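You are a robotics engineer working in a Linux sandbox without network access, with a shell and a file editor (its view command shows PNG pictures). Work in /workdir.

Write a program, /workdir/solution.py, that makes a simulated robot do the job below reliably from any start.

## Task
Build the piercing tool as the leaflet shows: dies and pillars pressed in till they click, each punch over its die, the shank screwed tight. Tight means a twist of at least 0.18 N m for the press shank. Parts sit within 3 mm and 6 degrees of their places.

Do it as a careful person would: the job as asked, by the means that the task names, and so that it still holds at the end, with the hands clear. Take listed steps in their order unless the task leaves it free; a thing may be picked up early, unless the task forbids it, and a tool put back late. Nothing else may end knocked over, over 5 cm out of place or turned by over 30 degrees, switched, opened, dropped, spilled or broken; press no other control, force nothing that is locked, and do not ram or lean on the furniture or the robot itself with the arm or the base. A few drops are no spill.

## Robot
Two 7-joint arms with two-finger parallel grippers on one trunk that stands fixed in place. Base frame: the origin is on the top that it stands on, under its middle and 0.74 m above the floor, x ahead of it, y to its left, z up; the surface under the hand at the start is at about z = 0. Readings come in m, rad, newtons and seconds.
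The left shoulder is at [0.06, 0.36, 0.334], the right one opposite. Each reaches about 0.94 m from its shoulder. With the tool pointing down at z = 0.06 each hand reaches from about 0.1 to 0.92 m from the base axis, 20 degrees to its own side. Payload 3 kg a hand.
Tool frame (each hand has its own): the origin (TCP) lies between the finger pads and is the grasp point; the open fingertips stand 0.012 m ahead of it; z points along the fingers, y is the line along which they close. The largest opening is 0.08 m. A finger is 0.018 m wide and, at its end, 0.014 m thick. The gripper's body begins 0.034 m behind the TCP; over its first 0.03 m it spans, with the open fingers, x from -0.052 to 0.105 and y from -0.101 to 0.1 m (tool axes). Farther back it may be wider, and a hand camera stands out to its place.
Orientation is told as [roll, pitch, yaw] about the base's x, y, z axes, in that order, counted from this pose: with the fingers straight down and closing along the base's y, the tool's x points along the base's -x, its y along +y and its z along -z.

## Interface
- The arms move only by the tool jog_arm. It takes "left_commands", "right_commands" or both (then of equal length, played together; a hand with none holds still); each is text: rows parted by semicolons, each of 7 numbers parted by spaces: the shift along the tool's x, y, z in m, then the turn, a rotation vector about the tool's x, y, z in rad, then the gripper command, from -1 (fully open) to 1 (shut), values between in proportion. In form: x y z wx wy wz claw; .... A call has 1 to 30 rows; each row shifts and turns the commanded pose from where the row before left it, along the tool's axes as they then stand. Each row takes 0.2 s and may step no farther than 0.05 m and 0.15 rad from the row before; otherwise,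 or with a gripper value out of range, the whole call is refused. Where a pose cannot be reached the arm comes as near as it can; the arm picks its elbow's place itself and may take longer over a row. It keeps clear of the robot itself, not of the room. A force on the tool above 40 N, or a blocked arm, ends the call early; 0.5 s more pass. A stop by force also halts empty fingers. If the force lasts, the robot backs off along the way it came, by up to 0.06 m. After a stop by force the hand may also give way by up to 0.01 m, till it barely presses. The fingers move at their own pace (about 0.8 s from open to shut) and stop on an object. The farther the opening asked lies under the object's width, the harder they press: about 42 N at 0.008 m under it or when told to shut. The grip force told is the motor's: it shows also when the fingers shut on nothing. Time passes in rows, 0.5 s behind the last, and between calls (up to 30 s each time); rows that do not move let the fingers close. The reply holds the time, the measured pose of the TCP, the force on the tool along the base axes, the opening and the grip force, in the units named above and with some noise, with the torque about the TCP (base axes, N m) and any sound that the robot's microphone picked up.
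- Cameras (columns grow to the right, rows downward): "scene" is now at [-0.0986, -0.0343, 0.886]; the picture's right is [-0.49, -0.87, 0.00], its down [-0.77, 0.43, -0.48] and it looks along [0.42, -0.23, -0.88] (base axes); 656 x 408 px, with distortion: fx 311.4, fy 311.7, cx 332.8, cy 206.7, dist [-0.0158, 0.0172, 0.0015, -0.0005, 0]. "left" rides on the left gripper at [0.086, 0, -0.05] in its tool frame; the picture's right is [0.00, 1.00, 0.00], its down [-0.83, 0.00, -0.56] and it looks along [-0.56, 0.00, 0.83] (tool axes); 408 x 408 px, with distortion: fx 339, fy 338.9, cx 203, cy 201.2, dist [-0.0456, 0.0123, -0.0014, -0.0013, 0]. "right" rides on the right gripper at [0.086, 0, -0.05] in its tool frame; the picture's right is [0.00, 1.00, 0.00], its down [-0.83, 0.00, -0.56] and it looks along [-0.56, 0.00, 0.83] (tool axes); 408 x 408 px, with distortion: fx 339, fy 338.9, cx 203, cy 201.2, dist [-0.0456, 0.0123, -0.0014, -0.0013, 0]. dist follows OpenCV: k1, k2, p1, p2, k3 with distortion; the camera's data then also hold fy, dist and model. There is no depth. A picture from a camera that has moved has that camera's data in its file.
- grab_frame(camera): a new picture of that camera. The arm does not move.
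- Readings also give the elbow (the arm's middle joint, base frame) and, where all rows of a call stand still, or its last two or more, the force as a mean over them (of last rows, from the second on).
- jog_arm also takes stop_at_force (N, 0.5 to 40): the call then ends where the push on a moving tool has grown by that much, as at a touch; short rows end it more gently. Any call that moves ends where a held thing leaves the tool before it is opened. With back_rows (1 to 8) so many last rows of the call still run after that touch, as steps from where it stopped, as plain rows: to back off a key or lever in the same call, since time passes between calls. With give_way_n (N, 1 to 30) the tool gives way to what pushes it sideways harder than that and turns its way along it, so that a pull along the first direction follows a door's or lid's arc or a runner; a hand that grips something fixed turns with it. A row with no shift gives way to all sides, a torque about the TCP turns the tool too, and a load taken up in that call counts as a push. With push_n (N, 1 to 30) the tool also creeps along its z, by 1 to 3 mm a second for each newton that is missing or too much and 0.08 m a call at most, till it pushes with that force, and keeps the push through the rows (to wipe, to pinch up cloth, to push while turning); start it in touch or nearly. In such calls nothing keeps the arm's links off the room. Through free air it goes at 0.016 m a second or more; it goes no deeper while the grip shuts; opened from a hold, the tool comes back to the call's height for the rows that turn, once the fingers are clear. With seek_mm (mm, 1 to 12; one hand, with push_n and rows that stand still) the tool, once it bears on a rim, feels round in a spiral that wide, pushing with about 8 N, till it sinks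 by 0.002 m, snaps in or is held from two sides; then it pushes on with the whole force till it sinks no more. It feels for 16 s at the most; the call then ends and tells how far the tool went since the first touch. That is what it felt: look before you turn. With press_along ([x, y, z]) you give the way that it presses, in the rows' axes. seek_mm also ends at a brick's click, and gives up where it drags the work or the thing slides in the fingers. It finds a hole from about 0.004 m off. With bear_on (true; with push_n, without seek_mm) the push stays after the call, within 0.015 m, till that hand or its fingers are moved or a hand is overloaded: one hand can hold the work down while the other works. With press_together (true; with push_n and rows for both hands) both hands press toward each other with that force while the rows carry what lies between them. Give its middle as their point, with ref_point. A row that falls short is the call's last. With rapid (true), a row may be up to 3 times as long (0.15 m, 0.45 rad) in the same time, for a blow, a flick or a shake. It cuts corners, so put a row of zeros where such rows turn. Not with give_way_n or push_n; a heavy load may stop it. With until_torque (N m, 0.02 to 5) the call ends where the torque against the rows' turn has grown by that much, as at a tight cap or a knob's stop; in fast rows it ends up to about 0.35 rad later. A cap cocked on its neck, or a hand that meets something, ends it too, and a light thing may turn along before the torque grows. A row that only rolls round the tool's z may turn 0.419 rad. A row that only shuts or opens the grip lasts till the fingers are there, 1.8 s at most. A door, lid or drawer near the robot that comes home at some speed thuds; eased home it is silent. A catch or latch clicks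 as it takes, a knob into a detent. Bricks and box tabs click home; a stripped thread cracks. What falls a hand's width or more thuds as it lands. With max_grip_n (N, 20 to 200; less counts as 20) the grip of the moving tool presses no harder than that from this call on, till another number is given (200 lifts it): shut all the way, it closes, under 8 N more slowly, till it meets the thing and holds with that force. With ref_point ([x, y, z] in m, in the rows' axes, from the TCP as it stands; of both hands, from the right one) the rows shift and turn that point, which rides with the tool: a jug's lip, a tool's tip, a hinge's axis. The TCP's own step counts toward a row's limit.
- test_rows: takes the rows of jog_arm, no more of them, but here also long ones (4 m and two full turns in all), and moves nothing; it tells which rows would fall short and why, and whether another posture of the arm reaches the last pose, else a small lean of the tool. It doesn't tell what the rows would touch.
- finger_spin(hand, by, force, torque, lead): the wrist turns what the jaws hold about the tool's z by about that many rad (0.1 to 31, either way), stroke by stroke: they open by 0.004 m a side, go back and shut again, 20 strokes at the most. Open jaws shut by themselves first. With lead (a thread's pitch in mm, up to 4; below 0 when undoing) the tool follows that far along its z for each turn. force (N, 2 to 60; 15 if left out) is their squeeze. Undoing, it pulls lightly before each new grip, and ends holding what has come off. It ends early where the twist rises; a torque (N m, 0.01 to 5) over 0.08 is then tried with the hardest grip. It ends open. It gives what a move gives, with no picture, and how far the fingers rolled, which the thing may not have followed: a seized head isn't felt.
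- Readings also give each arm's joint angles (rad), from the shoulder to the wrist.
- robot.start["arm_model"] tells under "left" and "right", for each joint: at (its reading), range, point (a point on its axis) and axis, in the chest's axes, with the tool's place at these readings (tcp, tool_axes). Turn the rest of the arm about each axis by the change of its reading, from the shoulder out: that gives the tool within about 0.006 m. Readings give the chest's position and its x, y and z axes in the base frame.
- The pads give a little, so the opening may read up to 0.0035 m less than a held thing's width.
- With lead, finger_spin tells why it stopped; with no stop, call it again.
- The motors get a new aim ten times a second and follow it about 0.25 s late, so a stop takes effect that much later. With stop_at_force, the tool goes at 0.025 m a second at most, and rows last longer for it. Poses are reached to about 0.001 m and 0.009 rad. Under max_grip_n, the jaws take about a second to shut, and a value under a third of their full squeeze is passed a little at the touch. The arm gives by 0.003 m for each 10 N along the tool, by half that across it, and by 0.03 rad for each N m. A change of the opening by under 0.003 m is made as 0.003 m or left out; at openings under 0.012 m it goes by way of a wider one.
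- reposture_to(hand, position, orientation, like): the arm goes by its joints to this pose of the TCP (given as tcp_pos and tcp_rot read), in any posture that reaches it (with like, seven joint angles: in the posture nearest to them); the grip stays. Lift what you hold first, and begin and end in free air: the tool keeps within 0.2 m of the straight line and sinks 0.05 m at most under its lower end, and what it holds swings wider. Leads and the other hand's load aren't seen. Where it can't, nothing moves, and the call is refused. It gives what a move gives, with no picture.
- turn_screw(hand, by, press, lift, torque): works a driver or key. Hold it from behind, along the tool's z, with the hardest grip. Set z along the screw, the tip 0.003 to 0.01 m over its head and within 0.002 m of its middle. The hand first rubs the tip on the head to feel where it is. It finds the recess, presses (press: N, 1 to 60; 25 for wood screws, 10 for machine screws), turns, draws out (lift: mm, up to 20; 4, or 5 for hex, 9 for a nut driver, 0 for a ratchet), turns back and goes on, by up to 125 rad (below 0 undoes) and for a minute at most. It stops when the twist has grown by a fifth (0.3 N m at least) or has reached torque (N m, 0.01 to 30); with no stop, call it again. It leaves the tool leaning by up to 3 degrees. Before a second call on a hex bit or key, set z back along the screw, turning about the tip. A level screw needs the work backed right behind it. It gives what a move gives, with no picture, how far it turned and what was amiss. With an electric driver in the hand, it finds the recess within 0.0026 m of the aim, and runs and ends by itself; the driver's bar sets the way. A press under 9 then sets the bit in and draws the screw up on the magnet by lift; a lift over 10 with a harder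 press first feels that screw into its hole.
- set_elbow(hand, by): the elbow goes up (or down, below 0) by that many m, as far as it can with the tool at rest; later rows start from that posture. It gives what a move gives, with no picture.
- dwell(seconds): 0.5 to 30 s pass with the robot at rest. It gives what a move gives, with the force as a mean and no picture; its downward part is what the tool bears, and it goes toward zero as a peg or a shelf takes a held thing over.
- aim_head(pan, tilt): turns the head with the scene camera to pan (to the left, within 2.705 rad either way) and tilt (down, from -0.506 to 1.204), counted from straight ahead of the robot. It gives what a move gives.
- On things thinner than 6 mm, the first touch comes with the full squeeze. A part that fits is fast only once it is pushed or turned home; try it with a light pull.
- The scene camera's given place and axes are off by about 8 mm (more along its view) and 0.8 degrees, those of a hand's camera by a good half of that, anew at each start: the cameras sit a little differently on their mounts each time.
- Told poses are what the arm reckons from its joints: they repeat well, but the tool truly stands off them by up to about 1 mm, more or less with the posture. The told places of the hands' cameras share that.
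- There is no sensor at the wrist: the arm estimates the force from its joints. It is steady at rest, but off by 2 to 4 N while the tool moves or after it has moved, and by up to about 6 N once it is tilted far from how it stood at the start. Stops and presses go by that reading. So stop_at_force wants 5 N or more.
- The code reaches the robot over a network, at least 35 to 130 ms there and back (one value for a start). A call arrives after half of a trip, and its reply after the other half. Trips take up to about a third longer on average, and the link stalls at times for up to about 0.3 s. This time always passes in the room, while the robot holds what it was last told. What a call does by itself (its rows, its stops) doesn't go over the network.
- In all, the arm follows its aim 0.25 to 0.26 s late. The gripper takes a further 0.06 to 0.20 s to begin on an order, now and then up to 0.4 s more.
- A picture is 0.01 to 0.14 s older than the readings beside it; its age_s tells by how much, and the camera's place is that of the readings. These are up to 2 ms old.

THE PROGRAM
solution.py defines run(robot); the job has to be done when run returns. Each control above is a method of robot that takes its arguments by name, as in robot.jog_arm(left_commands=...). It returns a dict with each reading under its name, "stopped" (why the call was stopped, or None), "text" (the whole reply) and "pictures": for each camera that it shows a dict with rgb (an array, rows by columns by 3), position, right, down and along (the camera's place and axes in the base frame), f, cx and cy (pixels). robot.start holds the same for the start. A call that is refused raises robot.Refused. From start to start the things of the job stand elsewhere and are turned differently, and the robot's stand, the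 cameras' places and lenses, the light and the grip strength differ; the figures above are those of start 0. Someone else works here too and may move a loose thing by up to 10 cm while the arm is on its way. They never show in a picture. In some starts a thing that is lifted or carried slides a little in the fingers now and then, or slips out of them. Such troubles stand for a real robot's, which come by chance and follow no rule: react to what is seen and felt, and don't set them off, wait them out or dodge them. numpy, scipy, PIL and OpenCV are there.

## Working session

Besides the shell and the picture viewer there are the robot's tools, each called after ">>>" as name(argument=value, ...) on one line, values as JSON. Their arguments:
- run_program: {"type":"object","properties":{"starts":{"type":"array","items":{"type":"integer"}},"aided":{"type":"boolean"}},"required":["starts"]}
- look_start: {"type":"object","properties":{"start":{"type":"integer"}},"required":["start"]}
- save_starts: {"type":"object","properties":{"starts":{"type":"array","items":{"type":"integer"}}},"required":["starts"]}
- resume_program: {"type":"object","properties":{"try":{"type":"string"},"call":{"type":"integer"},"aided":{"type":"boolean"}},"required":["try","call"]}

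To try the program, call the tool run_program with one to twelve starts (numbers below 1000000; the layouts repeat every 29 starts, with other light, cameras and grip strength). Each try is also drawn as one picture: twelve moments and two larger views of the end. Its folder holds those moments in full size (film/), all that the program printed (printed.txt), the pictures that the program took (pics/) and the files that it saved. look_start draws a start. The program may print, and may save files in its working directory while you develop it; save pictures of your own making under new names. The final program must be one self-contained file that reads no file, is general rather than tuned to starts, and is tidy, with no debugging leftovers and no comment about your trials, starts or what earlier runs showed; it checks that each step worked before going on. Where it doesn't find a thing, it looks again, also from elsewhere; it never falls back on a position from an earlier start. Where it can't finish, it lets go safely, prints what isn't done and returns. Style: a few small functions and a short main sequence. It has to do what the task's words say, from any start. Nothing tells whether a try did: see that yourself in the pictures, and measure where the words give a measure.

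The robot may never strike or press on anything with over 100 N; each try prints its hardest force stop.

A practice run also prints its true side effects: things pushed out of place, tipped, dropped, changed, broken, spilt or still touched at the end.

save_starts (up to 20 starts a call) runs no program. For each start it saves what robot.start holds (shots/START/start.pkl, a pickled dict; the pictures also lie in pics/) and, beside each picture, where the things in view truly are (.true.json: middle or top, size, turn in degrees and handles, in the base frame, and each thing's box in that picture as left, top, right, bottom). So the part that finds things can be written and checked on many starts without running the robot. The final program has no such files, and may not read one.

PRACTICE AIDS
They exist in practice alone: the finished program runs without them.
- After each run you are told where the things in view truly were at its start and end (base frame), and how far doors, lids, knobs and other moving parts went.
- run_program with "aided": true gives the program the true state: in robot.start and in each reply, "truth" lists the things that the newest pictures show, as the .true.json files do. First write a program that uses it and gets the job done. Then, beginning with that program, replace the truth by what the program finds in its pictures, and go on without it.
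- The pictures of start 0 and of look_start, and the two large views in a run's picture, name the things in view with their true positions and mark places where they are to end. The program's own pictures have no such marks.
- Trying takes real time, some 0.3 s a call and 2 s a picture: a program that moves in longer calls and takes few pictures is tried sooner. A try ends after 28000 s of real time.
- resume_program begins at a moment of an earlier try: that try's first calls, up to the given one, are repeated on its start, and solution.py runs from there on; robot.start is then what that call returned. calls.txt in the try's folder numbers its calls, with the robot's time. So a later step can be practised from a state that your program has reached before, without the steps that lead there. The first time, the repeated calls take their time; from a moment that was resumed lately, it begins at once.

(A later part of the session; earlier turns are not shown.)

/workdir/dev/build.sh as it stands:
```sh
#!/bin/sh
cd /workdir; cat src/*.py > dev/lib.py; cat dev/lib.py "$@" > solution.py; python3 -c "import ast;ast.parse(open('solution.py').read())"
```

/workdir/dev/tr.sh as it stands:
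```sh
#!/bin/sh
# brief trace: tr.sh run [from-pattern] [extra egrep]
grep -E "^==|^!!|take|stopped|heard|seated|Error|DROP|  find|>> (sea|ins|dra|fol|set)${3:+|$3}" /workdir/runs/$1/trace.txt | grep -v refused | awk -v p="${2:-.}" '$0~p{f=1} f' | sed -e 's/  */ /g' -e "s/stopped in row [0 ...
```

```bash
cd /workdir; cat src/50_planning.py src/60_looking.py
```

```text
# ---------------------------------------------------------------- choosing grips

GRIPS = {  # the width between the pads, and the TCP's height over the foot (mm)
    "large die": (24, 20), "small die": (18, 20), "pillar": (16, 84), "collar": (26, 14.5), "spring": (26, 23),
    "stripper": (40, 14), "punch plate": (8, 30), "large punch": (20, 63), "small punch": (16, 63), "shank": (25, 21)}
SLANTS = (0, 0.25, -0.25, 0.5, -0.5, 0.75, 1)  # above 0, the camera's side of the hand is up


@dataclass(order=True)
class Reach:
    """A way for an arm to come straight down to a tool pose from a posture above it."""
    cost: float = np.inf
    arm: Arm = field(default=None, compare=False)
    tool: np.ndarray = field(default=None, compare=False)
    posture: np.ndarray = field(default=None, compare=False)


@dataclass(order=True)
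class Carry:
    """A way to take a part, with the tool at grip in the part's frame, and to put it elsewhere."""
    cost: float = np.inf
    part: Thing = field(default=None, compare=False)
    grip: np.ndarray = field(default=None, compare=False)
    take: Reach = None
    put: Reach = None

    @property
    def goal(self):
        return self.put.tool @ inv(self.grip)


def above(tool, hang):
    """The pose over a tool pose at which something that hangs so far under the TCP can travel."""
    return raised(tool, max(0.025, TRAVEL_FLOOR + 0.025 + hang - tool[2, 3]))


def crowding(arm, tools, things, opening, hang):
    """The cost of each tool pose for lack of room for the hand, the fingers and the camera's sight."""
    places, axes = tools[:, None, :3, 3] + np.outer([0, 0.015, 0.03], UP), tools[:, None, :3, :3]
    sight = np.c_[np.linspace(arm.camera[:3, 3], [0.025, 0, 0.6 * hang], 8), np.zeros(8)]
    hand, fingers, sight = (placed(balls, places, axes) for balls in (LINK_BALLS[6], finger_balls(opening), sight))
    return (3 * lack(np.minimum(gap_to_things(hand, things), lowest(hand)).min(1), 0.001, 0.012)
            + 3 * lack(np.minimum(gap_to_things(fingers, things), lowest(fingers) + 0.001).min(1), 0.001, 0.004)
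            + (gap_to_things(sight, things)[:, 2] < 0.008))


def repeats(rig, arm, tools):
    """The cost of each tool pose for having been tried before in this step."""
    return sum(4 * (norm((tools - reach.tool)[:, :3] * [1, 1, 1, 20], axis=(1, 2)) < 0.7)
               for reach in rig.tried if reach.arm is arm) + np.zeros(len(tools))


def best_reach(rig, arm, options, things, opening, hang=0.015, limit=np.inf):
    """The cheapest of the options (cost, tool pose) under a limit."""
    costs, tools = (np.array(column) for column in zip(*options))
    slants, best = np.arccos(np.clip(-tools[:, 2, 2], -1, 1)), Reach()
    costs = costs + 2.5 * slants + crowding(arm, tools, things, opening, hang) + repeats(rig, arm, tools)
    for i in np.argsort(costs):
        if costs[i] < min(best.cost - 0.1, limit):
            cost, posture = rig.stance(arm, [above(tools[i], hang), tools[i]])
            best = min(best, Reach(costs[i] + cost, arm, tools[i], posture))
    return best


def turned(kind, pose):
    """A thing's pose, and all those that look the same."""
    thing = Thing(kind, pose)
    ends = [pose, thing.reversed][:1 + (thing.lying and len(thing.shape.solids) == 1)]
    return [end @ pose_of(axes=rot_z(turn)) for end in ends for turn in (TURNS if thing.shape.round else [0])]


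def grip_at(aside, height, turn, slant):
    """The tool's pose in a part's frame, with the TCP at a height and set back so far from the part's axis (mm)."""
    return pose_of(axes=rot_z(turn)) @ pose_of((aside * np.sign(slant) * MM, 0, height * MM), rot_y(slant) @ DOWN)


def grips(part, slants=SLANTS):
    turns = {"stripper": TURNS[::12], "punch plate": TURNS[::2]}.get(part.kind, [0])
    return [grip_at(0, GRIPS[part.kind][1] + 6 * abs(slant), turn, slant) for slant in slants for turn in turns]


def relay_grips(part):
    """Lists of grips for moving a part, the surest first.

    A lying part is taken from the side; one hard by an arm's base, nearer and nearer to the pads' corners.
    """
    width, height = GRIPS[part.kind]
    if part.lying:
        return [[grip_at(16 - width / 2, TOPPLED[part.kind][0], 0, slant) for slant in (0.6, 0.82, 1.07, 1.32, 1.57, 1.82, 2.07, -0.7, -0.9)]]
    return [grips(part)] + [[grip_at(aside, min(height + 6, part.shape.height / MM + 1) + higher, 0, slant)
                             for slant in (-0.53, -0.6, -0.7, 1, 1.15)]
                            for aside, higher in ((5, 0), (9, 0), (13.5, 4)) if part.shape.round]


def plan_take(rig, arm, part, grip, things, limit=np.inf):
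    width, hang = np.array(GRIPS[part.kind]) * MM
    options = [(0, pose @ grip) for pose in turned(part.kind, part.pose)]
    return best_reach(rig, arm, options, things, width + 0.014, hang, limit)


def awkwardness(rig, part, things):
    """The cost of the best plain grip on a part among these things."""
    cost = np.inf
    for grip, arm in product(grips(part), rig.arms):
        cost = min(cost, plan_take(rig, arm, part, grip, things, cost).cost)
    return cost


def plan_carry(rig, part, goals, ways, limit=np.inf):
    """The best way, under a limit, to take a part by one of the grips to one of the goals (cost, pose)."""
    (width, hang), best = np.array(GRIPS[part.kind]) * MM, Carry()
    things = rig.around(part)
    for grip, arm in product(ways, rig.arms):
        take = plan_take(rig, arm, part, grip, things, limit)
        if take.cost < limit:
            puts = [(extra, pose @ grip) for extra, goal in goals for pose in turned(part.kind, goal)]
            put = best_reach(rig, arm, puts, things, width + 0.008, hang, limit - take.cost)
            if take.cost + put.cost < limit:
                best = Carry(limit := take.cost + put.cost, part, grip, take, put)
    return best


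def clearance(rig, part, pose):
    """How far a part at that pose would stand from everything else."""
    return min(thing.distance(apply(pose, rims(part.kind)[::5, :3])).min() for thing in rig.around(part))


def free_spots(rig, part, lying=False):
    """Costs and poses for putting a part down in the open, near the shoe; the best first."""
    spots, places = [], np.mgrid[0.16:0.62:0.04, -0.52:0.53:0.04, :1].reshape(3, -1).T
    rest = resting(part.kind, TOPPLED[part.kind][1]) if lying else np.eye(4)
    for place, turn in product(places, TURNS[::3] if Thing(part.kind, rest).headed else [0]):
        if 0.1 < (way := norm(place - rig.built[0].place)) < 0.35:
            pose = pose_of(place, rot_z(turn)) @ rest
            spots.append((4 * lack(clearance(rig, part, pose), 0.015, 0.09) + 2 * way, pose))
    return [spot for spot in sorted(spots, key=lambda spot: spot[0]) if spot[0] < np.inf]


def plan_relay(rig, part, goals, slants, limit=np.inf):
    """The best way, under a limit, to take a part to a spot from which it can go on to one of the goals."""
    spots = []
    rig.things.remove(part)
    for cost, pose in free_spots(rig, part)[:40:2]:
        twin = Thing(part.kind, pose)
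        if len(spots) < 4 and (onward := plan_carry(rig, twin, goals, grips(twin, slants), limit).cost) < np.inf:
            spots.append((cost + onward, pose))
    rig.things.append(part)
    for ways in relay_grips(part) if spots else []:
        if (best := plan_carry(rig, part, spots, ways, limit)).part or limit < np.inf:
            return best
    return plan_carry(rig, part, free_spots(rig, part, True)[:24:2], relay_grips(part)[0]) if part.lying else Carry()


def plan_touch(rig, part, opening=0, offsets=(0,)):
    """The best reach for setting the fingertips on a part's top, at one of these offsets along it."""
    options = [(5.5 * abs(slant) + 40 * abs(x), pose_of(apply(part.pose, (x, 0, part.shape.height)), rot_z(turn) @ rot_y(slant) @ DOWN)
                @ pose_of((0.006 * np.sign(slant), 0, -0.012))) for x, turn, slant in product(offsets, TURNS, SLANTS)]
    things = rig.around(part)
    reach = min((best_reach(rig, arm, options, things, opening) for arm in rig.arms),
                key=lambda reach: reach.cost + (2 * norm(reach.arm.pose[:3, 3] - part.place) if reach.arm else 0))
    if reach.arm is None:
        raise Trouble(f"no hand reaches the top of the {part.kind}")
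    return reach


def plan_drag(rig, part, reach):
    """The shift that takes a plate, under the fingertips, to where it is best gripped."""
    def cost(shift):
        twin, tool = Thing(part.kind, pose_of(shift) @ part.pose), pose_of(shift) @ reach.tool
        gap = min(clearance(rig, part, pose_of(shift * share) @ part.pose) for share in (0.4, 0.7, 1))
        hand = crowding(reach.arm, np.array([tool]), things, 0, 0.015)[0]
        if gap < 0.008 or hand + rig.stance(reach.arm, [reach.tool, tool])[0] == np.inf:
            return np.inf
        base = min(norm((arm.shoulder - twin.place)[:2]) for arm in rig.arms)
        return hand + lack(gap, 0.008, 0.04) + min(awkwardness(rig, twin, things), 20) - 20 * base

    things = rig.around(part)
    shifts = [rot_z(turn)[:, 0] * length for turn in TURNS for length in (0.05, 0.1)]
    costs = [cost(shift) for shift in shifts]
    if min(costs) == np.inf:
        raise Trouble(f"the {part.kind} is hemmed in")
    return shifts[np.argmin(costs)]


# ---------------------------------------------------------------- looking about

KIT = {"shoe": 1, "holder": 1, "large die": 1, "small die": 1, "pillar": 2, "collar": 2, "stripper": 1, "spring": 2,
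       "punch plate": 1, "large punch": 1, "small punch": 1, "shank": 1}
LOOKOUTS = [(0.33, 0.5), (0.62, 0.45), (0.55, 0.15), (0.33, 0.22), (0.12, 0.14), (0.3, -0.05)]  # the left arm's


def look_at(rig, arm, place, distance, tilt=0, turns=TURNS[::2]):
    """A list with one view of a place, at a tilt from straight down; empty if the arm can't get there."""
    back = nudge([0, 0, 0, -tilt, 0, 0]) @ pose_of(-UP * distance) @ inv(arm.camera)
    tools, best = np.array([pose_of(place, rot_z(turn) @ DOWN) @ back for turn in turns]), Reach()
    for tool, extra in zip(tools, repeats(rig, arm, tools)):
        cost, posture = rig.stance(arm, [tool])
        best = min(best, Reach(cost + extra, arm, tool, posture))
    with suppress(Trouble):
        if best.arm:
            rig.tried.append(best)
            rig.go(arm, best.posture)
            return [rig.look(arm)]
    return []


def look_closely(rig, place, *how):
    """The same with the nearer arm, or else with the other."""
    arm = rig.nearest(place)
    return look_at(rig, arm, place, *how) or look_at(rig, rig.other(arm), place, *how)


def look_everywhere(rig, offset=(0, 0)):
    return [view for arm in rig.arms for x, y in LOOKOUTS + np.array(offset)
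            for view in look_at(rig, arm, (x, y * np.sign(arm.shoulder[1]), 0), 0.48)]


def missing(rig):
    known = [thing.kind for thing in rig.things] + [arm.load.kind for arm in rig.arms if arm.load]
    return [kind for kind, count in KIT.items() if known.count(kind) < count]


def take_stock(rig, views, fallen=False):
    """Adds those of the missing things that the views show, but for what has twice proved wrong."""
    def add(thing):
        if thing.kind in missing(rig) and sum(alike(thing, each) for each in rig.doubted) < 2:
            rig.things.append(thing)

    for thing in find(views, {"holder"} & set(missing(rig)), rig.around()):
        add(thing)
    for holder, (x, _) in product([thing for thing in rig.things if thing.kind == "holder"], SHAPES["holder"].holes):
        pillar = Thing("pillar", holder.pose @ pose_of((x * MM, 0, 0.005)))
        aside = [view for view in views if norm((view.eye - pillar.place)[:2]) > 0.08]
        if not any(alike(pillar, thing) for thing in rig.things) and support(aside, [pillar], rig.around()) > 0.4:
            add(pillar)
    for thing in find(views, missing(rig), rig.around(), fallen):
        add(thing)


def doubt(rig, thing):
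    """Forgets a thing that is not as thought; if it stands in the holder, that and the other pillar too."""
    base = next((each for each in rig.things if each.kind == "holder" and each.distance(thing.place) < 0), thing)
    rig.things = [each for each in rig.things if each is not base and base.distance(each.place) >= 0]
    rig.doubted.append(thing)
    rig.lost = thing.place


def survey(rig):
    """Raises both hands, then finds the leaflet, the cameras' errors and the kit."""
    for arm in rig.arms:
        rig.lift(arm, 0.4)
    for arm in sorted(rig.arms, key=lambda arm: -abs(arm.pose[1, 3])):
        rig.park(arm, np.array([0.4, 0, 0]))
    views = look_everywhere(rig)
    leaflet, far_side = find_leaflet(views)
    rig.frame += [leaflet, far_side]
    calibrate(views, find(views, ["shoe", "punch plate", "holder"], rig.frame), rig.frame)
    align(views, [Body([leaflet], [0.015, 0.015, 0, 0, 0, 0.04])], reaches=(16, 10, 6, 3))
    take_stock(rig, views)
    if missing(rig):
        take_stock(rig, views + look_everywhere(rig, (0.06, 0.07)))
    rig.floor, rig.built = TRAVEL_FLOOR, [thing for thing in rig.things if thing.kind == "shoe"]


def look_round(rig, near):
    """Ever more views, never twice from the same side: first over a place, then round it, then everywhere."""
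    turn = rig.dice.uniform(0, 2 * np.pi)
    for offset in [0.02 * rot_z(turn)[:, 0], *0.12 * rot_z(turn + TURNS[::8])[..., 0]]:
        yield look_closely(rig, near * [1, 1, 0] + offset, 0.42)
    yield look_everywhere(rig, 0.04 * rot_z(turn)[:2, 0])


def search(rig, kind):
    """Looks for a lost part till it is found. In the end all is told anew, in case it was taken for another."""
    def shows():
        known = list(rig.things)
        take_stock(rig, views, fallen=True)
        for part in [thing for thing in rig.things if thing.lying and thing not in known]:
            inspect(rig, part)
        return kind not in missing(rig)

    views = []
    for more in look_round(rig, rig.lost):
        views += more
        if shows():
            return
    rig.things, rig.doubted = list(rig.built), []
    if not shows():
        raise Trouble(f"the {kind} is nowhere to be seen")


def inspect(rig, part):
    """Makes sure, from close by, that a fallen part is there, and how it lies."""
    across = np.arctan2(*part.pose[1::-1, 2]) + TURNS[[4, 6, 8, 16, 18, 20]]
    views = look_closely(rig, part.middle, 0.24) + look_closely(rig, part.middle, 0.24, 0.6, across)
    found = [each for each in find(views, [part.kind], rig.around(part), fallen=True) if norm(each.middle - part.middle) < 0.06]
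    if not found:
        return doubt(rig, part)
    part.pose = found[0].pose
    if clearance(rig, part, part.pose) < 0.002:
        align(views, [Body([part], [0.003, 0.003, 0.008, 0.2, 0.2, 0.05])], rig.around(), (12, 8, 4, 2))
    if part.kind == "pillar" and part.lying:
        part.pose = min(part.pose, part.reversed, key=lambda pose: sum(unrest(view, pose) for view in views))


def follow_tool(rig):
    """Finds the growing tool again after it has been moved."""
    host, others = rig.host, rig.around(*rig.built)
    for view in (view for views in look_round(rig, host.place) for view in views):
        fits = []
        for guess in [host, *guesses(view, host.kind, pose_of(UP * host.place[2]))]:
            if norm(guess.place - host.place) < 0.15 and guess.pose[:3, 0] @ host.pose[:3, 0] > 0:
                twins = [Thing(each.kind, guess.pose @ inv(host.pose) @ each.pose) for each in rig.built]
                fits.append((spot(view, Body(twins), others + twins), twins))
        seen, twins = max(fits, key=lambda fit: fit[0])
        if seen > 0.45:
            for each, twin in zip(rig.built, twins):
                each.pose = twin.pose
            return


def tune_camera(rig, arm):
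    """Finds a camera's place on its hand closely, by turning the hand over a plate."""
    def spin(plate):
        cost, postures, other = -0.3 * (plate.kind == "shoe"), [], rig.other(arm)
        for height, rolls in ((0.24, (1.3, -0.8, -2.9)), (0.15, (-2.9, -0.8, 1.3))):
            stances = [rig.stance(arm, [pose_of(plate.place * [1, 1, 0] + UP * height, rot_z(turn) @ DOWN)])
                       for turn in TURNS[::6]]
            extra, posture = min(stances, key=lambda stance: stance[0])
            if extra == np.inf:
                return np.inf, plate, []
            cost, postures = cost + extra, postures + [np.r_[posture[:6], roll] for roll in rolls]
        room = arm.room(np.array(postures), rig.frame, np.vstack(other.balls(other.parked(plate.place))))
        return cost + lack(room.min(), 0.02, 0.06), plate, postures

    cost, plate, postures = min((spin(thing) for thing in rig.things if thing not in rig.built[1:]
                                 and not thing.shape.round), key=lambda choice: choice[0])
    views = []
    for posture in postures if cost < np.inf else []:
        with suppress(Trouble):
            rig.go(arm, posture)
            views.append(rig.look(arm))
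    if len(views) > 2:
        calibrate(views, [plate], rig.around())
        arm.tuned = True
```

```bash
cd /workdir; cat src/70_handling.py src/80_job.py; cat dev/trace.py
```

```text
# ---------------------------------------------------------------- handling parts

STIFFNESS = 3300  # the arm's, in N/m along the tool; twice that across it
TIGHT = 0.26  # N m, safely over the 0.18 asked for


def recheck(rig, arm, thing, play=0.005):
    """Brings a loose thing's place up to date, or forgets it if it has gone."""
    body = Body([thing], [play, play, 0, 0, 0, 8 * play * thing.headed])
    if spot(rig.look(arm), body, rig.around()) < SEEN:
        body.move(np.zeros(6))
        doubt(rig, thing)
        raise Trouble(f"the {thing.kind} is not where it was")


def take(rig, carry):
    """Grips a part and lifts it."""
    arm, part, width = carry.take.arm, carry.part, GRIPS[carry.part.kind][0] * MM
    grip, part.pose = carry.grip, carry.take.tool @ inv(carry.grip)
    rig.approach(carry.take, width + 0.014)
    hover = arm.aim[2, 3]
    recheck(rig, arm, part)
    rig.slide(arm, raised(part.pose @ grip, part.top + 0.026 - carry.take.tool[2, 3]), 0.012)
    recheck(rig, arm, part, 0.002)
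    if rig.slide(arm, part.pose @ grip, 0.005, stop_at_force=10) or norm((arm.pose - part.pose @ grip)[:3, 3]) < 0.003:
        rig.grip(arm, 0)
    if abs(arm.opening - width) > 0.004:
        rig.grip(arm, width + 0.014)
        rig.lift(arm, hover)
        doubt(rig, part)
        raise Trouble(f"the fingers missed the {part.kind}")
    rig.things.remove(part)
    arm.load = Thing(part.kind, inv(arm.pose) @ part.pose)
    arm.load.pose[1, 3] = 0
    rig.slide(arm, raised(arm.aim, 0.024), 0.005)
    rig.lift(arm, hover)


def see_load(arm, view):
    """The held part as the view shows it: as it was gripped, unless it has plainly slid down, or any other way."""
    fits, level = [], view.tool @ pose_of(axes=rot_y(-np.arcsin(view.tool[2, 0])))
    for across, down, turn, handicap in ((0.0004, 0.0004, 0.006, 0), (0.0006, 0.008, 0.015, 0.05),
                                         (0.003, 0.003, 0.08, 0.1), (0.005, 0.008, 0.2, 0.12)):
        part = Thing(arm.load.kind, view.tool @ arm.load.pose)
        seen = spot(view, Body([part], [across, 0.0003, down, 0.004, turn, 0.02 * part.headed], level))
        fits.append((seen - handicap, handicap, part))
    seen, handicap, part = max(fits, key=lambda fit: fit[0])
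    if seen + handicap < SEEN:
        raise Trouble(f"the {part.kind} can't be made out in the fingers")
    if handicap:
        arm.load.pose = inv(view.tool) @ part.pose
    return part


def see_host(rig, view, part):
    """The pose of the shoe or the plate that takes a part, as this view tells it."""
    body = Body(rig.built if rig.host.kind == "shoe" else [rig.host], [0.004, 0.004, 0.0005, 0, 0, 0.024])
    if spot(view, body, rig.around() + [part]) < SEEN:
        body.move(np.zeros(6))
        follow_tool(rig)
        raise Trouble(f"the {rig.host.kind} is not where it was")
    pose = rig.host.pose
    body.move(body.shift * [1, 1, 0, 0, 0, 1])
    return pose


def height_off(rig, kind, seat):
    """How far over its seat (in the host's frame) a part shows from the side; endless if it does not show there."""
    part = Thing(kind, rig.host.pose @ seat)
    across = np.arctan2(*rig.host.pose[1::-1, 0]) + TURNS[[-2, 0, 2, 10, 12, 14]]
    for view in (view for _ in range(3) for view in look_closely(rig, part.middle, 0.22, 0.7, across)):
        home, fits = see_host(rig, view, part) @ seat, []
        for height in (0, 0.016, 0.032, 0.048):
            body = Body([Thing(kind, raised(home, height))], [0.0005, 0.0005, 0.005, 0, 0, 0])
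            fits.append((spot(view, body, rig.around()) - 2 * height, height + body.shift[2]))
        if fits := [(seen, off) for seen, off in fits if seen > SEEN and off > -0.003]:
            return max(fits)[1]
    return np.inf


def line_up(rig, arm, goal, height):
    """Brings the held part by eye to a height over a goal (in the host's frame); returns the tool's pose for the goal."""
    for _ in range(4):
        view = rig.look(arm)
        part = see_load(arm, view)
        tool = see_host(rig, view, part) @ goal @ inv(part.pose) @ view.tool
        if abs(raised(tool, height) - view.tool).max() < 0.01 and norm((tool - view.tool)[:2, 3]) < 0.002:
            break
        rig.slide(arm, raised(tool, height), 0.005, stop_at_force=10)
    return tool


def lower(rig, arm, tool):
    """Lowers the tool to a pose; tells how far over it the tool stays.

    A part that catches is twisted to and fro under a light push, which lets it slip down a chamfer.
    """
    last, tare = np.inf, arm.force
    while (left := arm.pose[2, 3] - tool[2, 3]) < last - 0.0003 and left > 0.0015:
        last = left
        if norm((arm.pose - tool)[:2, 3]) > 0.005:
            raise Trouble(f"the {arm.name} arm can't keep the {arm.load.kind} in line")
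        if not rig.slide(arm, tool, 0.001, stop_at_force=8):
            place, axes = arm.aim[:3, 3] - UP * 0.002, arm.aim[:3, :3]
            for twist in np.array([1, -1, 0]) * (0.1 if arm.load.shape.round else 0.01):
                rig.slide(arm, pose_of(place, rot_z(twist) @ axes), stop_at_force=20)
            led = pose_of((arm.force - tare) * [1, 1, 0] / STIFFNESS / 2)
            rig.slide(arm, led @ arm.aim, stop_at_force=20)
            tool = led @ tool
    return left


def insert(rig, arm, goal, depth):
    """Lowers the held part to a goal (in the host's frame), the last depth of the way in its guide."""
    for aside in np.array([(0, 0), (0, 0), (1, 0), (-1, 0), (2, 0), (-2, 0), (0, 1.2), (0, -1.2)]) * MM:
        tool = line_up(rig, arm, goal, depth + 0.018)
        tool = pose_of(tool[:3, :2] @ aside) @ tool
        rig.slide(arm, raised(tool, depth + 0.003), 0.004, stop_at_force=10)
        if lower(rig, arm, tool) < max(depth - 0.006, 0.002) or rig.fast:
            return
        rig.slide(arm, raised(arm.aim, tool[2, 3] + depth + 0.018 - arm.aim[2, 3]), 0.003)
    raise Trouble(f"the {arm.load.kind} won't go in")


def let_go(rig, arm):
    """Opens the fingers a little and raises the hand."""
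    width, arm.load, rig.lost = GRIPS[arm.load.kind][0] * MM, None, arm.pose[:3, 3]
    rig.grip(arm, width + 0.008)
    rig.slide(arm, raised(arm.aim, 0.02), 0.005)
    rig.lift(arm, max(0.145, arm.aim[2, 3] + 0.02))


def set_down(rig, reach):
    """Puts the held part on the top, by touch."""
    arm, part = reach.arm, Thing(reach.arm.load.kind, reach.tool @ reach.arm.load.pose)
    rig.approach(reach, 0)
    view = rig.look(arm)
    with suppress(Trouble):
        see_load(arm, view)
    tool = part.pose @ inv(arm.load.pose)
    if rig.slide(arm, raised(tool, 0.016), 0.012, stop_at_force=8):
        rig.slide(arm, raised(tool, -0.003), 0.001, stop_at_force=6)
    let_go(rig, arm)
    rig.things.append(part)


def clear_up(rig):
    """Raises the hands, and puts aside what they still hold."""
    for arm in rig.arms:
        rig.lift(arm, TRAVEL_FLOOR + 0.025 + (GRIPS[arm.load.kind][1] * MM if arm.load else 0.01))
        if part := arm.load:
            width, hang = np.array(GRIPS[part.kind]) * MM
            lying = Thing(part.kind, arm.pose @ part.pose).lying and part.kind in TOPPLED
            options = [(cost, pose @ inv(part.pose)) for cost, spot in free_spots(rig, part, lying)[:30]
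                       for pose in turned(part.kind, spot)]
            reach = best_reach(rig, arm, options, rig.around(), width + 0.008, hang)
            if reach.arm is None:
                raise Trouble(f"there is nowhere to put the {part.kind}")
            set_down(rig, reach)


def touch(rig, arm, tool):
    """Sets the fingertips on what lies at a tool pose; tells whether something does."""
    return not rig.slide(arm, raised(tool, -0.004), 0.001, stop_at_force=6) and arm.pose[2, 3] < tool[2, 3] + 0.012


def drag(rig, part):
    """Draws a plate that no hand can grip into the open, under the fingertips."""
    reach = plan_touch(rig, part, 0, (0, -0.03, 0.03, -0.055, 0.055))
    arm, shift, tip = reach.arm, pose_of(plan_drag(rig, part, reach)), inv(part.pose) @ reach.tool
    rig.approach(reach, 0)
    recheck(rig, arm, part)
    rig.slide(arm, raised(part.pose @ tip, 0.01), 0.012)
    if touch(rig, arm, part.pose @ tip):
        start = raised(arm.aim, -0.002)
        rig.slide(arm, start, stop_at_force=20)
        rig.slide(arm, shift @ start, 0.004, stop_at_force=20)
        part.pose = pose_of((arm.aim - start)[:3, 3] * [1, 1, 0]) @ part.pose
    rig.lift(arm, 0.14)


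def press(rig, part, most):
    """Presses down on a part with the fingertips, step by step harder, till it clicks; tells whether it was there."""
    opening = 0.019 if part.kind in ("collar", "spring") else 0
    reach = plan_touch(rig, part, opening)
    rig.approach(reach, opening)
    arm, hover = reach.arm, reach.arm.aim[2, 3]
    rig.slide(arm, raised(reach.tool, 0.016), 0.012, stop_at_force=10)
    tare, there = arm.force, touch(rig, arm, reach.tool)
    for force in np.unique(np.minimum([10, 18, 26, 33, 36, np.inf], most)) if there else []:
        shift = (arm.force - tare - UP * force) / STIFFNESS * [0.8, 0.8, 1]
        if rig.fast or rig.jog(arm, [np.r_[shift @ arm.aim[:3, :3], 0, 0, 0]]):
            break
    arm.aim = arm.pose
    rig.lift(arm, hover)
    return there


def screw_tight(rig, arm):
    """Spins the shank down, and on till the twist has twice risen to the torque that makes it tight."""
    risen = 0
    for _ in range(12):
        why = rig.call("finger_spin", hand=arm.name, by=31, force=30, torque=TIGHT, lead=1.25)
        arm.aim, arm.claw = arm.pose, 0
        risen = risen + 1 if "rose to the torque" in str(why) else 0
        if risen == 2:
            rig.fast = True
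            break


def withdraw(rig):
    """Puts down what is still held and raises both hands."""
    with suppress(Trouble):
        clear_up(rig)
    for arm in rig.arms:
        with suppress(Trouble):
            rig.park(arm, np.array([0.4, 0, 0]))


# ---------------------------------------------------------------- the job

@dataclass
class Step:
    """A part, its place along the shoe, and its foot's height as it meets its guide, is let go, and is home (mm)."""
    kind: str
    x: float
    mouth: float
    release: float
    seat: float
    fixing: str = ""


STEPS = [Step("large die", -16, 20, 14, 9, "press"), Step("small die", 16, 20, 14, 9, "press"),
         Step("pillar", -52, 20, 7, 4, "press"), Step("pillar", 52, 20, 7, 4, "press"),
         Step("collar", -52, 98, 53, 20), Step("collar", 52, 98, 53, 20),
         Step("stripper", 0, 98, 40, 32),
         Step("spring", -52, 98, 44, 42), Step("spring", 52, 98, 44, 42),
         Step("punch plate", 0, 98, 71, 70),
         Step("large punch", -16, 86, 37, 34), Step("small punch", 16, 86, 37, 34),
         Step("shank", 0, 106, 100.5, 96, "screw")]


def place_for(rig, step, height):
    """The pose of the step's part with its foot at a height (mm)."""
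    host = rig.host.pose
    return host @ pose_of((step.x * MM, 0, height * MM - host[2, 3]))


def plan_step(rig, step, parts, early=False):
    """The next carry for one of these parts, and whether it ends in the step's place or only at a better spot."""
    goals = [(0.04 * extra, place_for(rig, step, step.release + extra)) for extra in range(0, 1 if step.fixing else 21, 5)]
    slants = [0] if step.fixing == "screw" else SLANTS
    best = direct = min(Carry() if early or part.lying else plan_carry(rig, part, goals, grips(part, slants))
                        for part in parts)
    for part in parts if direct.cost > 8 else []:
        best = min(best, plan_relay(rig, part, goals, slants, best.cost - 1))
    return best, best is direct


def bring(rig, step, parts, early=False):
    """Lowers one of the parts into the step's place or, if it is early or no hand can, moves it to where one can."""
    carry, final = plan_step(rig, step, parts, early)
    if carry.part is None:
        if step.kind != "stripper":
            raise Trouble(f"no hand can bring the {step.kind} to its place")
        return drag(rig, parts[0])
    arm, within = carry.take.arm, inv(rig.host.pose) @ carry.goal
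    if not arm.tuned:
        tune_camera(rig, arm)
    take(rig, carry)
    if not final:
        return set_down(rig, carry.put)
    rig.approach(carry.put, 0)
    insert(rig, arm, within, step.mouth * MM - carry.goal[2, 3])
    if step.fixing == "screw":
        screw_tight(rig, arm)
    let_go(rig, arm)


def make_room(rig):
    """Moves into the open, while the shoe is still bare, what no hand could grip beside the growing tool."""
    stack = list(rig.built)
    for step in STEPS:
        for _ in range(4):
            with suppress(Trouble):
                clear_up(rig)
                if step.kind in missing(rig):
                    search(rig, step.kind)
                parts = [part for part in rig.loose(step.kind) if awkwardness(rig, part, rig.frame + stack) == np.inf]
                if not parts:
                    break
                bring(rig, step, parts, early=True)
        stack.append(Thing(step.kind, place_for(rig, step, step.seat)))


def secure(rig, step, attempt):
    """Seeks a part that has left the fingers, in its place or else all round, and tells whether it is home."""
    seat = place_for(rig, step, step.seat)
    if norm((rig.lost - seat[:3, 3])[:2]) < 0.04:
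        if step.fixing == "press":
            if rig.fast or press(rig, Thing(step.kind, seat), min(45 + 10 * attempt, 85)):
                return rig.fast
        elif (off := height_off(rig, step.kind, inv(rig.host.pose) @ seat)) < 0.0025:
            return rig.fast or not step.fixing
        elif off < np.inf:
            press(rig, Thing(step.kind, place_for(rig, step, step.seat + off / MM)), 15)
            return False
    search(rig, step.kind)
    return False


def fit(rig, step):
    """Builds in the step's part, taking up the work wherever a mishap has left it."""
    rig.tried, rig.fast = [], False
    for attempt in range(16):
        try:
            clear_up(rig)
            if step.kind not in missing(rig):
                bring(rig, step, rig.loose(step.kind))
            elif secure(rig, step, attempt):
                rig.built.append(Thing(step.kind, place_for(rig, step, step.seat)))
                return rig.things.append(rig.built[-1])
        except Trouble as trouble:
            print(f"{step.kind}: {trouble}")
    raise Trouble(f"the {step.kind} could not be built in")


def run(robot):
    rig, left = Rig(robot), list(STEPS)
    try:
        survey(rig)
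        make_room(rig)
        while left:
            fit(rig, left[0])
            left.pop(0)
    except Trouble as trouble:
        print(f"Stopped, since {trouble}. Not done: {', '.join(step.kind for step in left)}")
    withdraw(rig)


# ---- development trace (not part of the final program)
import pickle as _pickle, time as _time, re as _re, traceback as _tb
np.set_printoptions(suppress=True,linewidth=200)
_LOG=[];_RIG=[]
_OUT=open('trace.txt','w');_print=print
def print(*a,**k):
    _print(*a,file=_OUT,flush=True)
def _wrap(owner,name,after=None,before=None):
    f=owner[name] if isinstance(owner,dict) else getattr(owner,name)
    def g(*a,**k):
        if before: before(*a,**k)
        r=f(*a,**k)
        if after: after(r,*a,**k)
        return r
    if isinstance(owner,dict): owner[name]=g
    else: setattr(owner,name,g)
_N=[0]
def _call(r,rig,control,**k):
    _N[0]+=1;rep=rig.reply
    if control=='dwell' and not rep.get('heard'): return
    arm=rig.arms[k.get('hand','left' if 'left_commands' in k else 'right')=='right']
    extra={q:v for q,v in rep.items() if not any(q.startswith(p) for p in('left','right','chest','head','text','time','truth','pictures','stops so','stopped in')) and v is not None}
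    if 'stopped' in extra: extra['stopped']=_re.sub(r'; the commanded pose.*','',extra['stopped']).replace('the force on the tool changed by as much as was asked','force')
    if control=='reposture_to' and abs(arm.joints-k['like']).max()>.15: extra['OFF']=(arm.joints.round(2).tolist(),np.round(k['like'],2).tolist())
    foot=' foot %s'%((arm.pose@arm.load.pose)[:3,3]*1e3).round(1) if arm.load else ''
    print('    #%d %s %s t%.0f'%(_N[0],control[:3],arm.name[0],rep['time']),(arm.pose[:3,3]*1e3).round(1),'F',arm.force,'w%.1f'%(arm.opening*1e3)+foot,'sl%.2f'%arm.slack(arm.joints),extra or '')
_wrap(Rig,'call',_call)
def _look(rig,arm):
    rig.call('dwell',seconds=.5);r=rig.robot.grab_frame(camera=arm.name);_N[0]+=1;v=View(r['pictures'][arm.name],arm);v.n=len(_LOG);p=dict(r['pictures'][arm.name])
    p['rgb']=cv2.imencode('.png',np.asarray(p['rgb'],np.uint8))[1]
    _LOG.append(dict(call=_N[0],h=arm.name,pic=p,tool=arm.pose.copy(),camera=arm.camera,opening=arm.opening,mount=arm.mount.copy(),truth=r.get('truth'),things=[(t.kind,t.pose.copy()) for t in rig.things],frame=[(t.kind,t.pose.copy()) for t in rig.frame],built=[rig.things.index(t) for t in rig.built if t in rig.things],load=arm.load and (arm.load.kind,arm.load.pose.copy()),spots=[]))
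    return v
Rig.look=_look
def _spot(r,view,body,others=()):
    if _Q[0]: return
    print('   spot v%d'%view.n,body.things[0].kind,'%.2f'%r,(body.shift*1e3).round(1));_LOG[view.n]['spots']+=[(t.kind,t.pose.copy()) for t in body.things]
_Q=[0];_G=globals()
_wrap(_G,'spot',_spot)
def _cal(r,views,things,others):
    _Q[0]=0;print('  cal',[t.kind for t in things],{id(v.mount):(v.mount*1e3).round(1) for v in views}.values(),np.round([support([v],things[:1]) for v in views],2))
_wrap(_G,'calibrate',_cal,lambda *a:_Q.__setitem__(0,1))
_wrap(_G,'find',lambda r,*a,**k:r and print('  find',[(t.kind,round(float(likeness(a[0],t,a[2])),2),(t.place*1e3).round().tolist(),round(float(np.degrees(np.arccos(np.clip(t.pose[2,2],-1,1)))))) for t in r]))
_wrap(_G,'take_stock',lambda r,rig,v,**k:print('  missing',missing(rig)))
_wrap(_G,'fit',None,lambda rig,step,*a:print('==',step.kind,step.x,'call',_N[0],'cpu%.0f'%_time.process_time()))
_wrap(_G,'take',None,lambda rig,c:print('  take',c.take.arm.name,c.part.kind,(c.part.place*1e3).round(1),'slant %.2f'%np.arcsin(c.take.tool[2,0]),'cost %.1f+%.1f'%(c.take.cost,c.put.cost)))
for _n in('set_down','drag','press','inspect','search','follow_tool','withdraw'): _wrap(_G,_n,None,lambda *a,n=_n:print('  >>',n,'#%d'%_N[0]))
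_wrap(_G,'height_off',lambda r,*a:print('  seated %.1f'%(r*1e3)))
def _state(rig):
    return dict(arms=[{**vars(a),'load':a.load and (a.load.kind,a.load.pose)} for a in rig.arms],things=[(t.kind,t.pose) for t in rig.things],frame=[(t.kind,t.pose) for t in rig.frame],built=[rig.things.index(t) for t in rig.built if t in rig.things],rest={k:v for k,v in vars(rig).items() if k not in('arms','things','frame','built','robot','reply','tried','doubted','dice')},last=_LAST[:])
_STATES={};_LAST=[]
def _keep(key): _STATES[key]=_pickle.dumps(_state(_RIG[0]))
_wrap(Rig,'call',None,lambda rig,control,**k:_LAST.__setitem__(slice(None),[control,k]))
_wrap(Rig,'travel',None,lambda rig,arm,goal:setattr(rig,'dbg_goal',(arm.name,goal)))
_wrap(_G,'fit',None,lambda rig,*a:_N[0] in _STATES or _keep(_N[0]))
_wrap(Rig,'__init__',lambda r,rig,robot:_RIG.append(rig))
_init=Trouble.__init__
Trouble.__init__=lambda s,*a:(print('!! #%d'%_N[0],*a),_keep('T%d'%_N[0]),_init(s,*a))[2]
def _restore(rig,st):
    rig.things=[Thing(*t) for t in st['things']];rig.frame=[Thing(*t) for t in st['frame']];rig.built=[rig.things[i] for i in st['built']];vars(rig).update(st['rest']);rig.arms=[];rig.tried=[];rig.doubted=[];rig.dice=np.random.default_rng(0)
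    for d in st['arms']:
        a=Arm.__new__(Arm);vars(a).update(d);a.load=a.load and Thing(*a.load);rig.arms.append(a)
def _resume(folder,call):
    st=_pickle.loads(_pickle.load(open(f'/workdir/runs/{folder}/states.pkl','rb'))[call]);_N[0]=int(str(call).strip('T'))
    def init(rig,robot):
        rig.robot,rig.reply=robot,robot.start;_restore(rig,st);_RIG.append(rig)
    Rig.__init__=init;_G['survey']=lambda rig:None;del STEPS[:len(st['built'])-1]
_run=run
def run(robot):
    try: _run(robot)
    except Exception: print(_tb.format_exc());raise
    finally: _pickle.dump(_LOG,open('log.pkl','wb'));_pickle.dump(_STATES,open('states.pkl','wb'));print('end cpu%.0f'%_time.process_time());_OUT.close()
```

```bash
cd /workdir; sh dev/build.sh dev/trace.py; ls runs | tail -5; df -h /workdir | tail -1; du -sh runs
```

```text
026_start2
027_start2
028_start12
028_start2
028_start31
/dev/vda        252G  2.7G   79G   4% /
1.2G	runs
```

>>> run_program(starts=[3,12,6,2], aided=true)

```text
start 3: the program ran to its end; ended at 1236 s after 598 calls; force stops 1, the hardest at 40 N; side effects: none; picture: runs/029_start3/film.png
truly, at the start (base frame, m): die shoe middle [0.262, 0.314, 0.01], turned -52.0 degrees; stripper collar middle [0.381, 0.117, 0.006], turned 120.0 degrees; blue die spring middle [0.117, 0.007, 0.014], turned -66.0 degrees; stripper collar middle [0.171, -0.046, 0.006], turned -26.0 degrees; blue die spring middle [0.376, 0.182, 0.014], turned -127.0 degrees; large piercing punch middle [0.468, 0.212, 0.031], turned 31.0 degrees; small piercing punch middle [0.224, 0.101, 0.031], turned 180.0 degrees; black stripper plate middle [0.221, 0.197, 0.005], turned -33.0 degrees; orange punch plate middle [0.271, 0.022, 0.018],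 turned 43.0 degrees; guide pillar middle [0.572, 0.418, 0.052], turned -136.0 degrees; guide pillar middle [0.535, 0.382, 0.052], turned -136.0 degrees; large die button middle [0.41, 0.263, 0.01], turned 53.0 degrees; small die button middle [0.384, 0.453, 0.01], turned -167.0 degrees; press shank middle [0.696, 0.344, 0.018], turned 62.0 degrees; piercing tool leaflet middle [0.485, -0.009, 0.133], turned -126.0 degrees; pillar and punch holder middle [0.516, 0.364, 0.012], turned -136.0 degrees
truly, at the end (base frame, m): die shoe middle [0.26, 0.315, 0.01], turned -53.0 degrees; small piercing punch middle [0.27, 0.302, 0.065], turned 157.0 degrees; black stripper plate middle [0.261, 0.315, 0.037], turned -53.0 degrees; orange punch plate middle [0.26, 0.315, 0.088], turned -53.0 degrees; guide pillar middle [0.292, 0.273, 0.051], turned 52.0 degrees; guide pillar middle [0.229, 0.356, 0.051], turned -22.0 degrees; press shank middle [0.26, 0.315, 0.114], turned -157.0 degrees

start 12: the program ran to its end; ended at 1195 s after 605 calls; force stops 0; side effects: none; picture: runs/029_start12/film.png
truly, at the start (base frame, m): die shoe middle [0.354, -0.264, 0.01], turned -48.0 degrees; stripper collar middle [0.334, -0.37, 0.006], turned 57.0 degrees; blue die spring middle [0.541, -0.43, 0.014], turned -67.0 degrees; stripper collar middle [0.367, -0.496, 0.006], turned 149.0 degrees; blue die spring middle [0.482, -0.133, 0.014], turned -156.0 degrees; large piercing punch middle [0.066, -0.208, 0.031], turned -137.0 degrees; small piercing punch middle [0.371, -0.131, 0.031], turned -27.0 degrees; black stripper plate middle [0.246, -0.409, 0.005], turned -73.0 degrees; orange punch plate middle [0.535, -0.284, 0.018], turned 145.0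 degrees; guide pillar middle [0.119, -0.044, 0.052], turned -54.0 degrees; guide pillar middle [0.15, -0.086, 0.052], turned -54.0 degrees; large die button middle [0.213, 0.138, 0.01], turned 159.0 degrees; small die button middle [0.282, -0.119, 0.01], turned 26.0 degrees; press shank middle [0.146, -0.273, 0.018], turned -96.0 degrees; piercing tool leaflet middle [0.591, -0.022, 0.133], turned -45.0 degrees
truly, at the end (base frame, m): die shoe middle [0.354, -0.264, 0.01], turned -48.0 degrees; blue die spring middle [0.32, -0.225, 0.056], turned 110.0 degrees; small piercing punch middle [0.365, -0.276, 0.065], turned -46.0 degrees; black stripper plate middle [0.354, -0.264, 0.037], turned -48.0 degrees; orange punch plate middle [0.355, -0.264, 0.088], turned -48.0 degrees; guide pillar middle [0.389, -0.303, 0.051], turned 26.0 degrees; guide pillar middle [0.32, -0.226, 0.051], turned 87.0 degrees; press shank middle [0.355, -0.264, 0.114], turned 113.0 degrees

start 6: the program ran to its end; ended at 742 s after 389 calls; force stops 0; side effects: pt stripper is still touched; picture: runs/029_start6/film.png
truly, at the start (base frame, m): die shoe middle [0.332, -0.233, 0.01], turned -45.0 degrees; stripper collar middle [0.402, -0.417, 0.006], turned 154.0 degrees; blue die spring middle [0.592, -0.473, 0.014], turned 12.0 degrees; stripper collar middle [0.388, -0.334, 0.006], turned 104.0 degrees; blue die spring middle [0.29, -0.388, 0.014], turned -97.0 degrees; large piercing punch middle [0.235, -0.237, 0.031], turned -158.0 degrees; small piercing punch middle [0.313, -0.108, 0.031], turned -51.0 degrees; black stripper plate middle [0.163, -0.281, 0.005], turned -21.0 degrees; orange punch plate middle [0.452, -0.194, 0.018],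 turned 161.0 degrees; guide pillar middle [0.142, 0.03, 0.052], turned -21.0 degrees; guide pillar middle [0.191, 0.011, 0.052], turned -21.0 degrees; large die button middle [0.474, -0.351, 0.01], turned -58.0 degrees; small die button middle [0.152, -0.101, 0.01], turned 59.0 degrees; press shank middle [0.03, -0.191, 0.018], turned -45.0 degrees; piercing tool leaflet middle [0.625, -0.096, 0.133], turned -44.0 degrees; reducer leaflet middle [0.605, 0.323, 0.133], turned 135.0 degrees
truly, at the end (base frame, m): die shoe middle [0.332, -0.233, 0.01], turned -45.0 degrees; stripper collar middle [0.369, -0.27, 0.026], turned 170.0 degrees; blue die spring middle [0.592, -0.473, 0.014], turned 12.0 degrees; stripper collar middle [0.295, -0.197, 0.026], turned 84.0 degrees; blue die spring middle [0.29, -0.388, 0.014], turned -97.0 degrees; large piercing punch middle [0.235, -0.237, 0.031], turned -158.0 degrees; small piercing punch middle [0.313, -0.108, 0.031], turned -51.0 degrees; black stripper plate middle [-0.303, 0.735, 0.51], turned -46.0 degrees; orange punch plate middle [0.452, -0.194, 0.018], turned 161.0 degrees; guide pillar middle [0.369, -0.27, 0.051], turned -60.0 degrees; guide pillar middle [0.296, -0.197, 0.051], turned -135.0 degrees; large die button middle [0.321, -0.222, 0.019], turned -129.0 degrees; small die button middle [0.344, -0.245, 0.019], turned 119.0 degrees; press shank middle [0.03, -0.191, 0.018], turned -45.0 degrees

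start 2: the program ran to its end; ended at 1860 s after 1185 calls; force stops 0; side effects: none; picture: runs/029_start2/film.png
truly, at the start (base frame, m): die shoe middle [0.268, 0.281, 0.01], turned 56.0 degrees; blue die spring middle [0.167, 0.309, 0.014], turned -59.0 degrees; stripper collar middle [0.233, 0.096, 0.006], turned -103.0 degrees; blue die spring middle [0.438, 0.138, 0.014], turned -137.0 degrees; large piercing punch middle [0.394, 0.168, 0.031], turned -139.0 degrees; black stripper plate middle [0.111, 0.165, 0.005], turned -40.0 degrees; orange punch plate middle [0.312, 0.006, 0.018], turned 56.0 degrees; guide pillar middle [0.583, 0.389, 0.052], turned -130.0 degrees; guide pillar middle [0.549, 0.349, 0.052], turned -130.0 degrees; large die button middle [0.292, 0.133, 0.01], turned 59.0 degrees; small die button middle [0.518, 0.176, 0.01], turned -38.0 degrees; press shank middle [0.328, 0.464, 0.018], turned -156.0 degrees; piercing tool leaflet middle [0.521, -0.027, 0.133], turned -130.0 degrees; reducer leaflet middle [0.888, -0.04, 0.133], turned 45.0 degrees; pillar and punch holder middle [0.532, 0.329, 0.012], turned -130.0 degrees
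truly, at the end (base frame, m): die shoe middle [0.269, 0.281, 0.01], turned 55.0 degrees; stripper collar middle [0.298, 0.323, 0.026], turned -140.0 degrees; blue die spring middle [0.441, 0.401, 0.014], turned -154.0 degrees; stripper collar middle [0.239, 0.238, 0.026], turned -123.0 degrees; blue die spring middle [0.438, 0.138, 0.014], turned -137.0 degrees; large piercing punch middle [0.394, 0.168, 0.031], turned -139.0 degrees; small piercing punch middle [0.257, 0.426, 0.031], turned -135.0 degrees; orange punch plate middle [0.312, 0.006, 0.018], turned 56.0 degrees; guide pillar middle [0.298, 0.323, 0.051], turned 19.0 degrees; guide pillar middle [0.239, 0.238, 0.051], turned -21.0 degrees; large die button middle [0.259, 0.268, 0.019], turned 140.0 degrees; small die button middle [0.278, 0.294, 0.019], turned -163.0 degrees; press shank middle [0.328, 0.464, 0.018], turned -156.0 degrees
```

```bash
cd /workdir; ls runs/029_start6 runs/029_start2; echo; sh dev/tr.sh 029_start6 "== stripper" | head -70
```

```text
runs/029_start2:
calls.txt
film
film.png
log.pkl
pics
printed.txt
solution.py
states.pkl
trace.txt

runs/029_start6:
calls.txt
film
film.png
log.pkl
pics
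printed.txt
solution.py
states.pkl
trace.txt

== stripper 0 call 306 cpu82
 take left stripper [ 258.5 -306.8 0 ] slant -0.25 cost 1.2+1.9
 >> follow_tool #328
!! #382 the shoe is not where it was
!! #382 there is nowhere to put the stripper
!! #382 there is nowhere to put the stripper
!! #382 there is nowhere to put the stripper
!! #382 there is nowhere to put the stripper
!! #382 there is nowhere to put the stripper
!! #382 there is nowhere to put the stripper
!! #382 there is nowhere to put the stripper
!! #382 there is nowhere to put the stripper
!! #382 there is nowhere to put the stripper
!! #382 there is nowhere to put the stripper
!! #382 there is nowhere to put the stripper
!! #382 there is nowhere to put the stripper
!! #382 there is nowhere to put the stripper
!! #382 there is nowhere to put the stripper
!! #382 there is nowhere to put the stripper
!! #382 the stripper could not be built in
!! #382 there is nowhere to put the stripper
```

```bash
cd /workdir; sh dev/tr.sh 029_start2 "== stripper" | head -90
```

```text
== stripper 0 call 328 cpu82
 take right stripper [111.1 165.6 0 ] slant 0.00 cost 1.9+3.7
!! #342 the stripper slipped out
 >> search #342
 find [('holder', 0.69, [532, 328, 0.0], 0)]
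 find [('spring', 0.78, [438, 138, 0.0], 0), ('spring', 0.76, [441, 400, 0.0], 0), ('punch plate', 0.7, [311, 6, 0.0], 0), ('small
!! #397 the stripper is nowhere to be seen
 >> search #397
 find [('holder', 0.66, [532, 328, 0.0], 0)]
 find [('small punch', 0.8, [257, 426, 0.0], 0), ('spring', 0.74, [441, 401, 0.0], 0), ('spring', 0.74, [438, 138, 0.0], 0), ('pun
!! #451 the stripper is nowhere to be seen
 >> search #451
 find [('holder', 0.68, [532, 328, 0.0], 0)]
 find [('spring', 0.76, [438, 138, 0.0], 0), ('small punch', 0.75, [257, 426, 0.0], 0), ('spring', 0.72, [441, 401, 0.0], 0), ('pu
!! #507 the stripper is nowhere to be seen
 >> search #507
 find [('holder', 0.65, [532, 328, 0.0], 0)]
 find [('small punch', 0.78, [258, 426, 0.0], 0), ('spring', 0.76, [441, 401, 0.0], 0), ('spring', 0.7, [438, 138, 0.0], 0), ('pun
!! #559 the stripper is nowhere to be seen
 >> search #559
 find [('holder', 0.69, [532, 328, 0.0], 0)]
 find [('spring', 0.75, [438, 138, 0.0], 0), ('spring', 0.73, [441, 400, 0.0], 0), ('punch plate', 0.67, [311, 6, 0.0], 0), ('smal
!! #613 the stripper is nowhere to be seen
 >> search #613
 find [('holder', 0.64, [533, 329, 0.0], 0)]
 find [('spring', 0.73, [441, 401, 0.0], 0), ('spring', 0.71, [439, 138, 0.0], 0), ('punch plate', 0.69, [311, 6, 0.0], 0), ('smal
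!! #672 the stripper is nowhere to be seen
 >> search #672
 find [('holder', 0.66, [532, 329, 0.0], 0)]
 find [('spring', 0.74, [440, 401, 0.0], 0), ('spring', 0.7, [438, 138, 0.0], 0), ('small punch', 0.68, [258, 426, 0.0], 0), ('pun
!! #731 the stripper is nowhere to be seen
 >> search #731
 find [('holder', 0.65, [533, 329, 0.0], 0)]
 find [('spring', 0.76, [441, 401, 0.0], 0), ('spring', 0.74, [438, 138, 0.0], 0), ('punch plate', 0.7, [311, 6, 0.0], 0), ('shank
!! #785 the stripper is nowhere to be seen
 >> search #785
 find [('holder', 0.67, [533, 328, 0.0], 0)]
 find [('spring', 0.75, [441, 400, 0.0], 0), ('spring', 0.73, [438, 138, 0.0], 0), ('punch plate', 0.71, [311, 6, 0.0], 0), ('shan
!! #838 the stripper is nowhere to be seen
 >> search #838
 find [('holder', 0.65, [533, 329, 0.0], 0)]
 find [('small punch', 0.76, [258, 426, 0.0], 0), ('spring', 0.74, [438, 138, 0.0], 0), ('spring', 0.74, [441, 401, 0.0], 0), ('pu
!! #895 the stripper is nowhere to be seen
 >> search #895
 find [('holder', 0.66, [532, 328, 0.0], 0)]
 find [('spring', 0.75, [441, 401, 0.0], 0), ('spring', 0.72, [438, 138, 0.0], 0), ('punch plate', 0.68, [311, 6, 0.0], 0), ('smal
!! #951 the stripper is nowhere to be seen
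 >> search #951
 find [('holder', 0.69, [533, 329, 0.0], 0)]
 find [('spring', 0.74, [441, 401, 0.0], 0), ('small punch', 0.72, [258, 426, 0.0], 0), ('spring', 0.72, [438, 138, 0.0], 0), ('pu
!! #1007 the stripper is nowhere to be seen
 >> search #1007
 find [('holder', 0.64, [533, 329, 0.0], 0)]
 find [('spring', 0.73, [441, 401, 0.0], 0), ('spring', 0.69, [439, 138, 0.0], 0), ('punch plate', 0.68, [312, 6, 0.0], 0), ('smal
!! #1064 the stripper is nowhere to be seen
 >> search #1064
 find [('holder', 0.66, [533, 328, 0.0], 0)]
 find [('small punch', 0.75, [257, 426, 0.0], 0), ('punch plate', 0.71, [312, 6, 0.0], 0), ('spring', 0.69, [439, 138, 0.0], 0), (
!! #1119 the stripper is nowhere to be seen
 >> search #1119
 find [('holder', 0.66, [532, 328, -0.0], 0)]
 find [('spring', 0.76, [438, 138, 0.0], 0), ('spring', 0.74, [441, 400, 0.0], 0), ('punch plate', 0.7, [311, 6, 0.0], 0), ('shank
!! #1179 the stripper is nowhere to be seen
!! #1179 the stripper could not be built in
```

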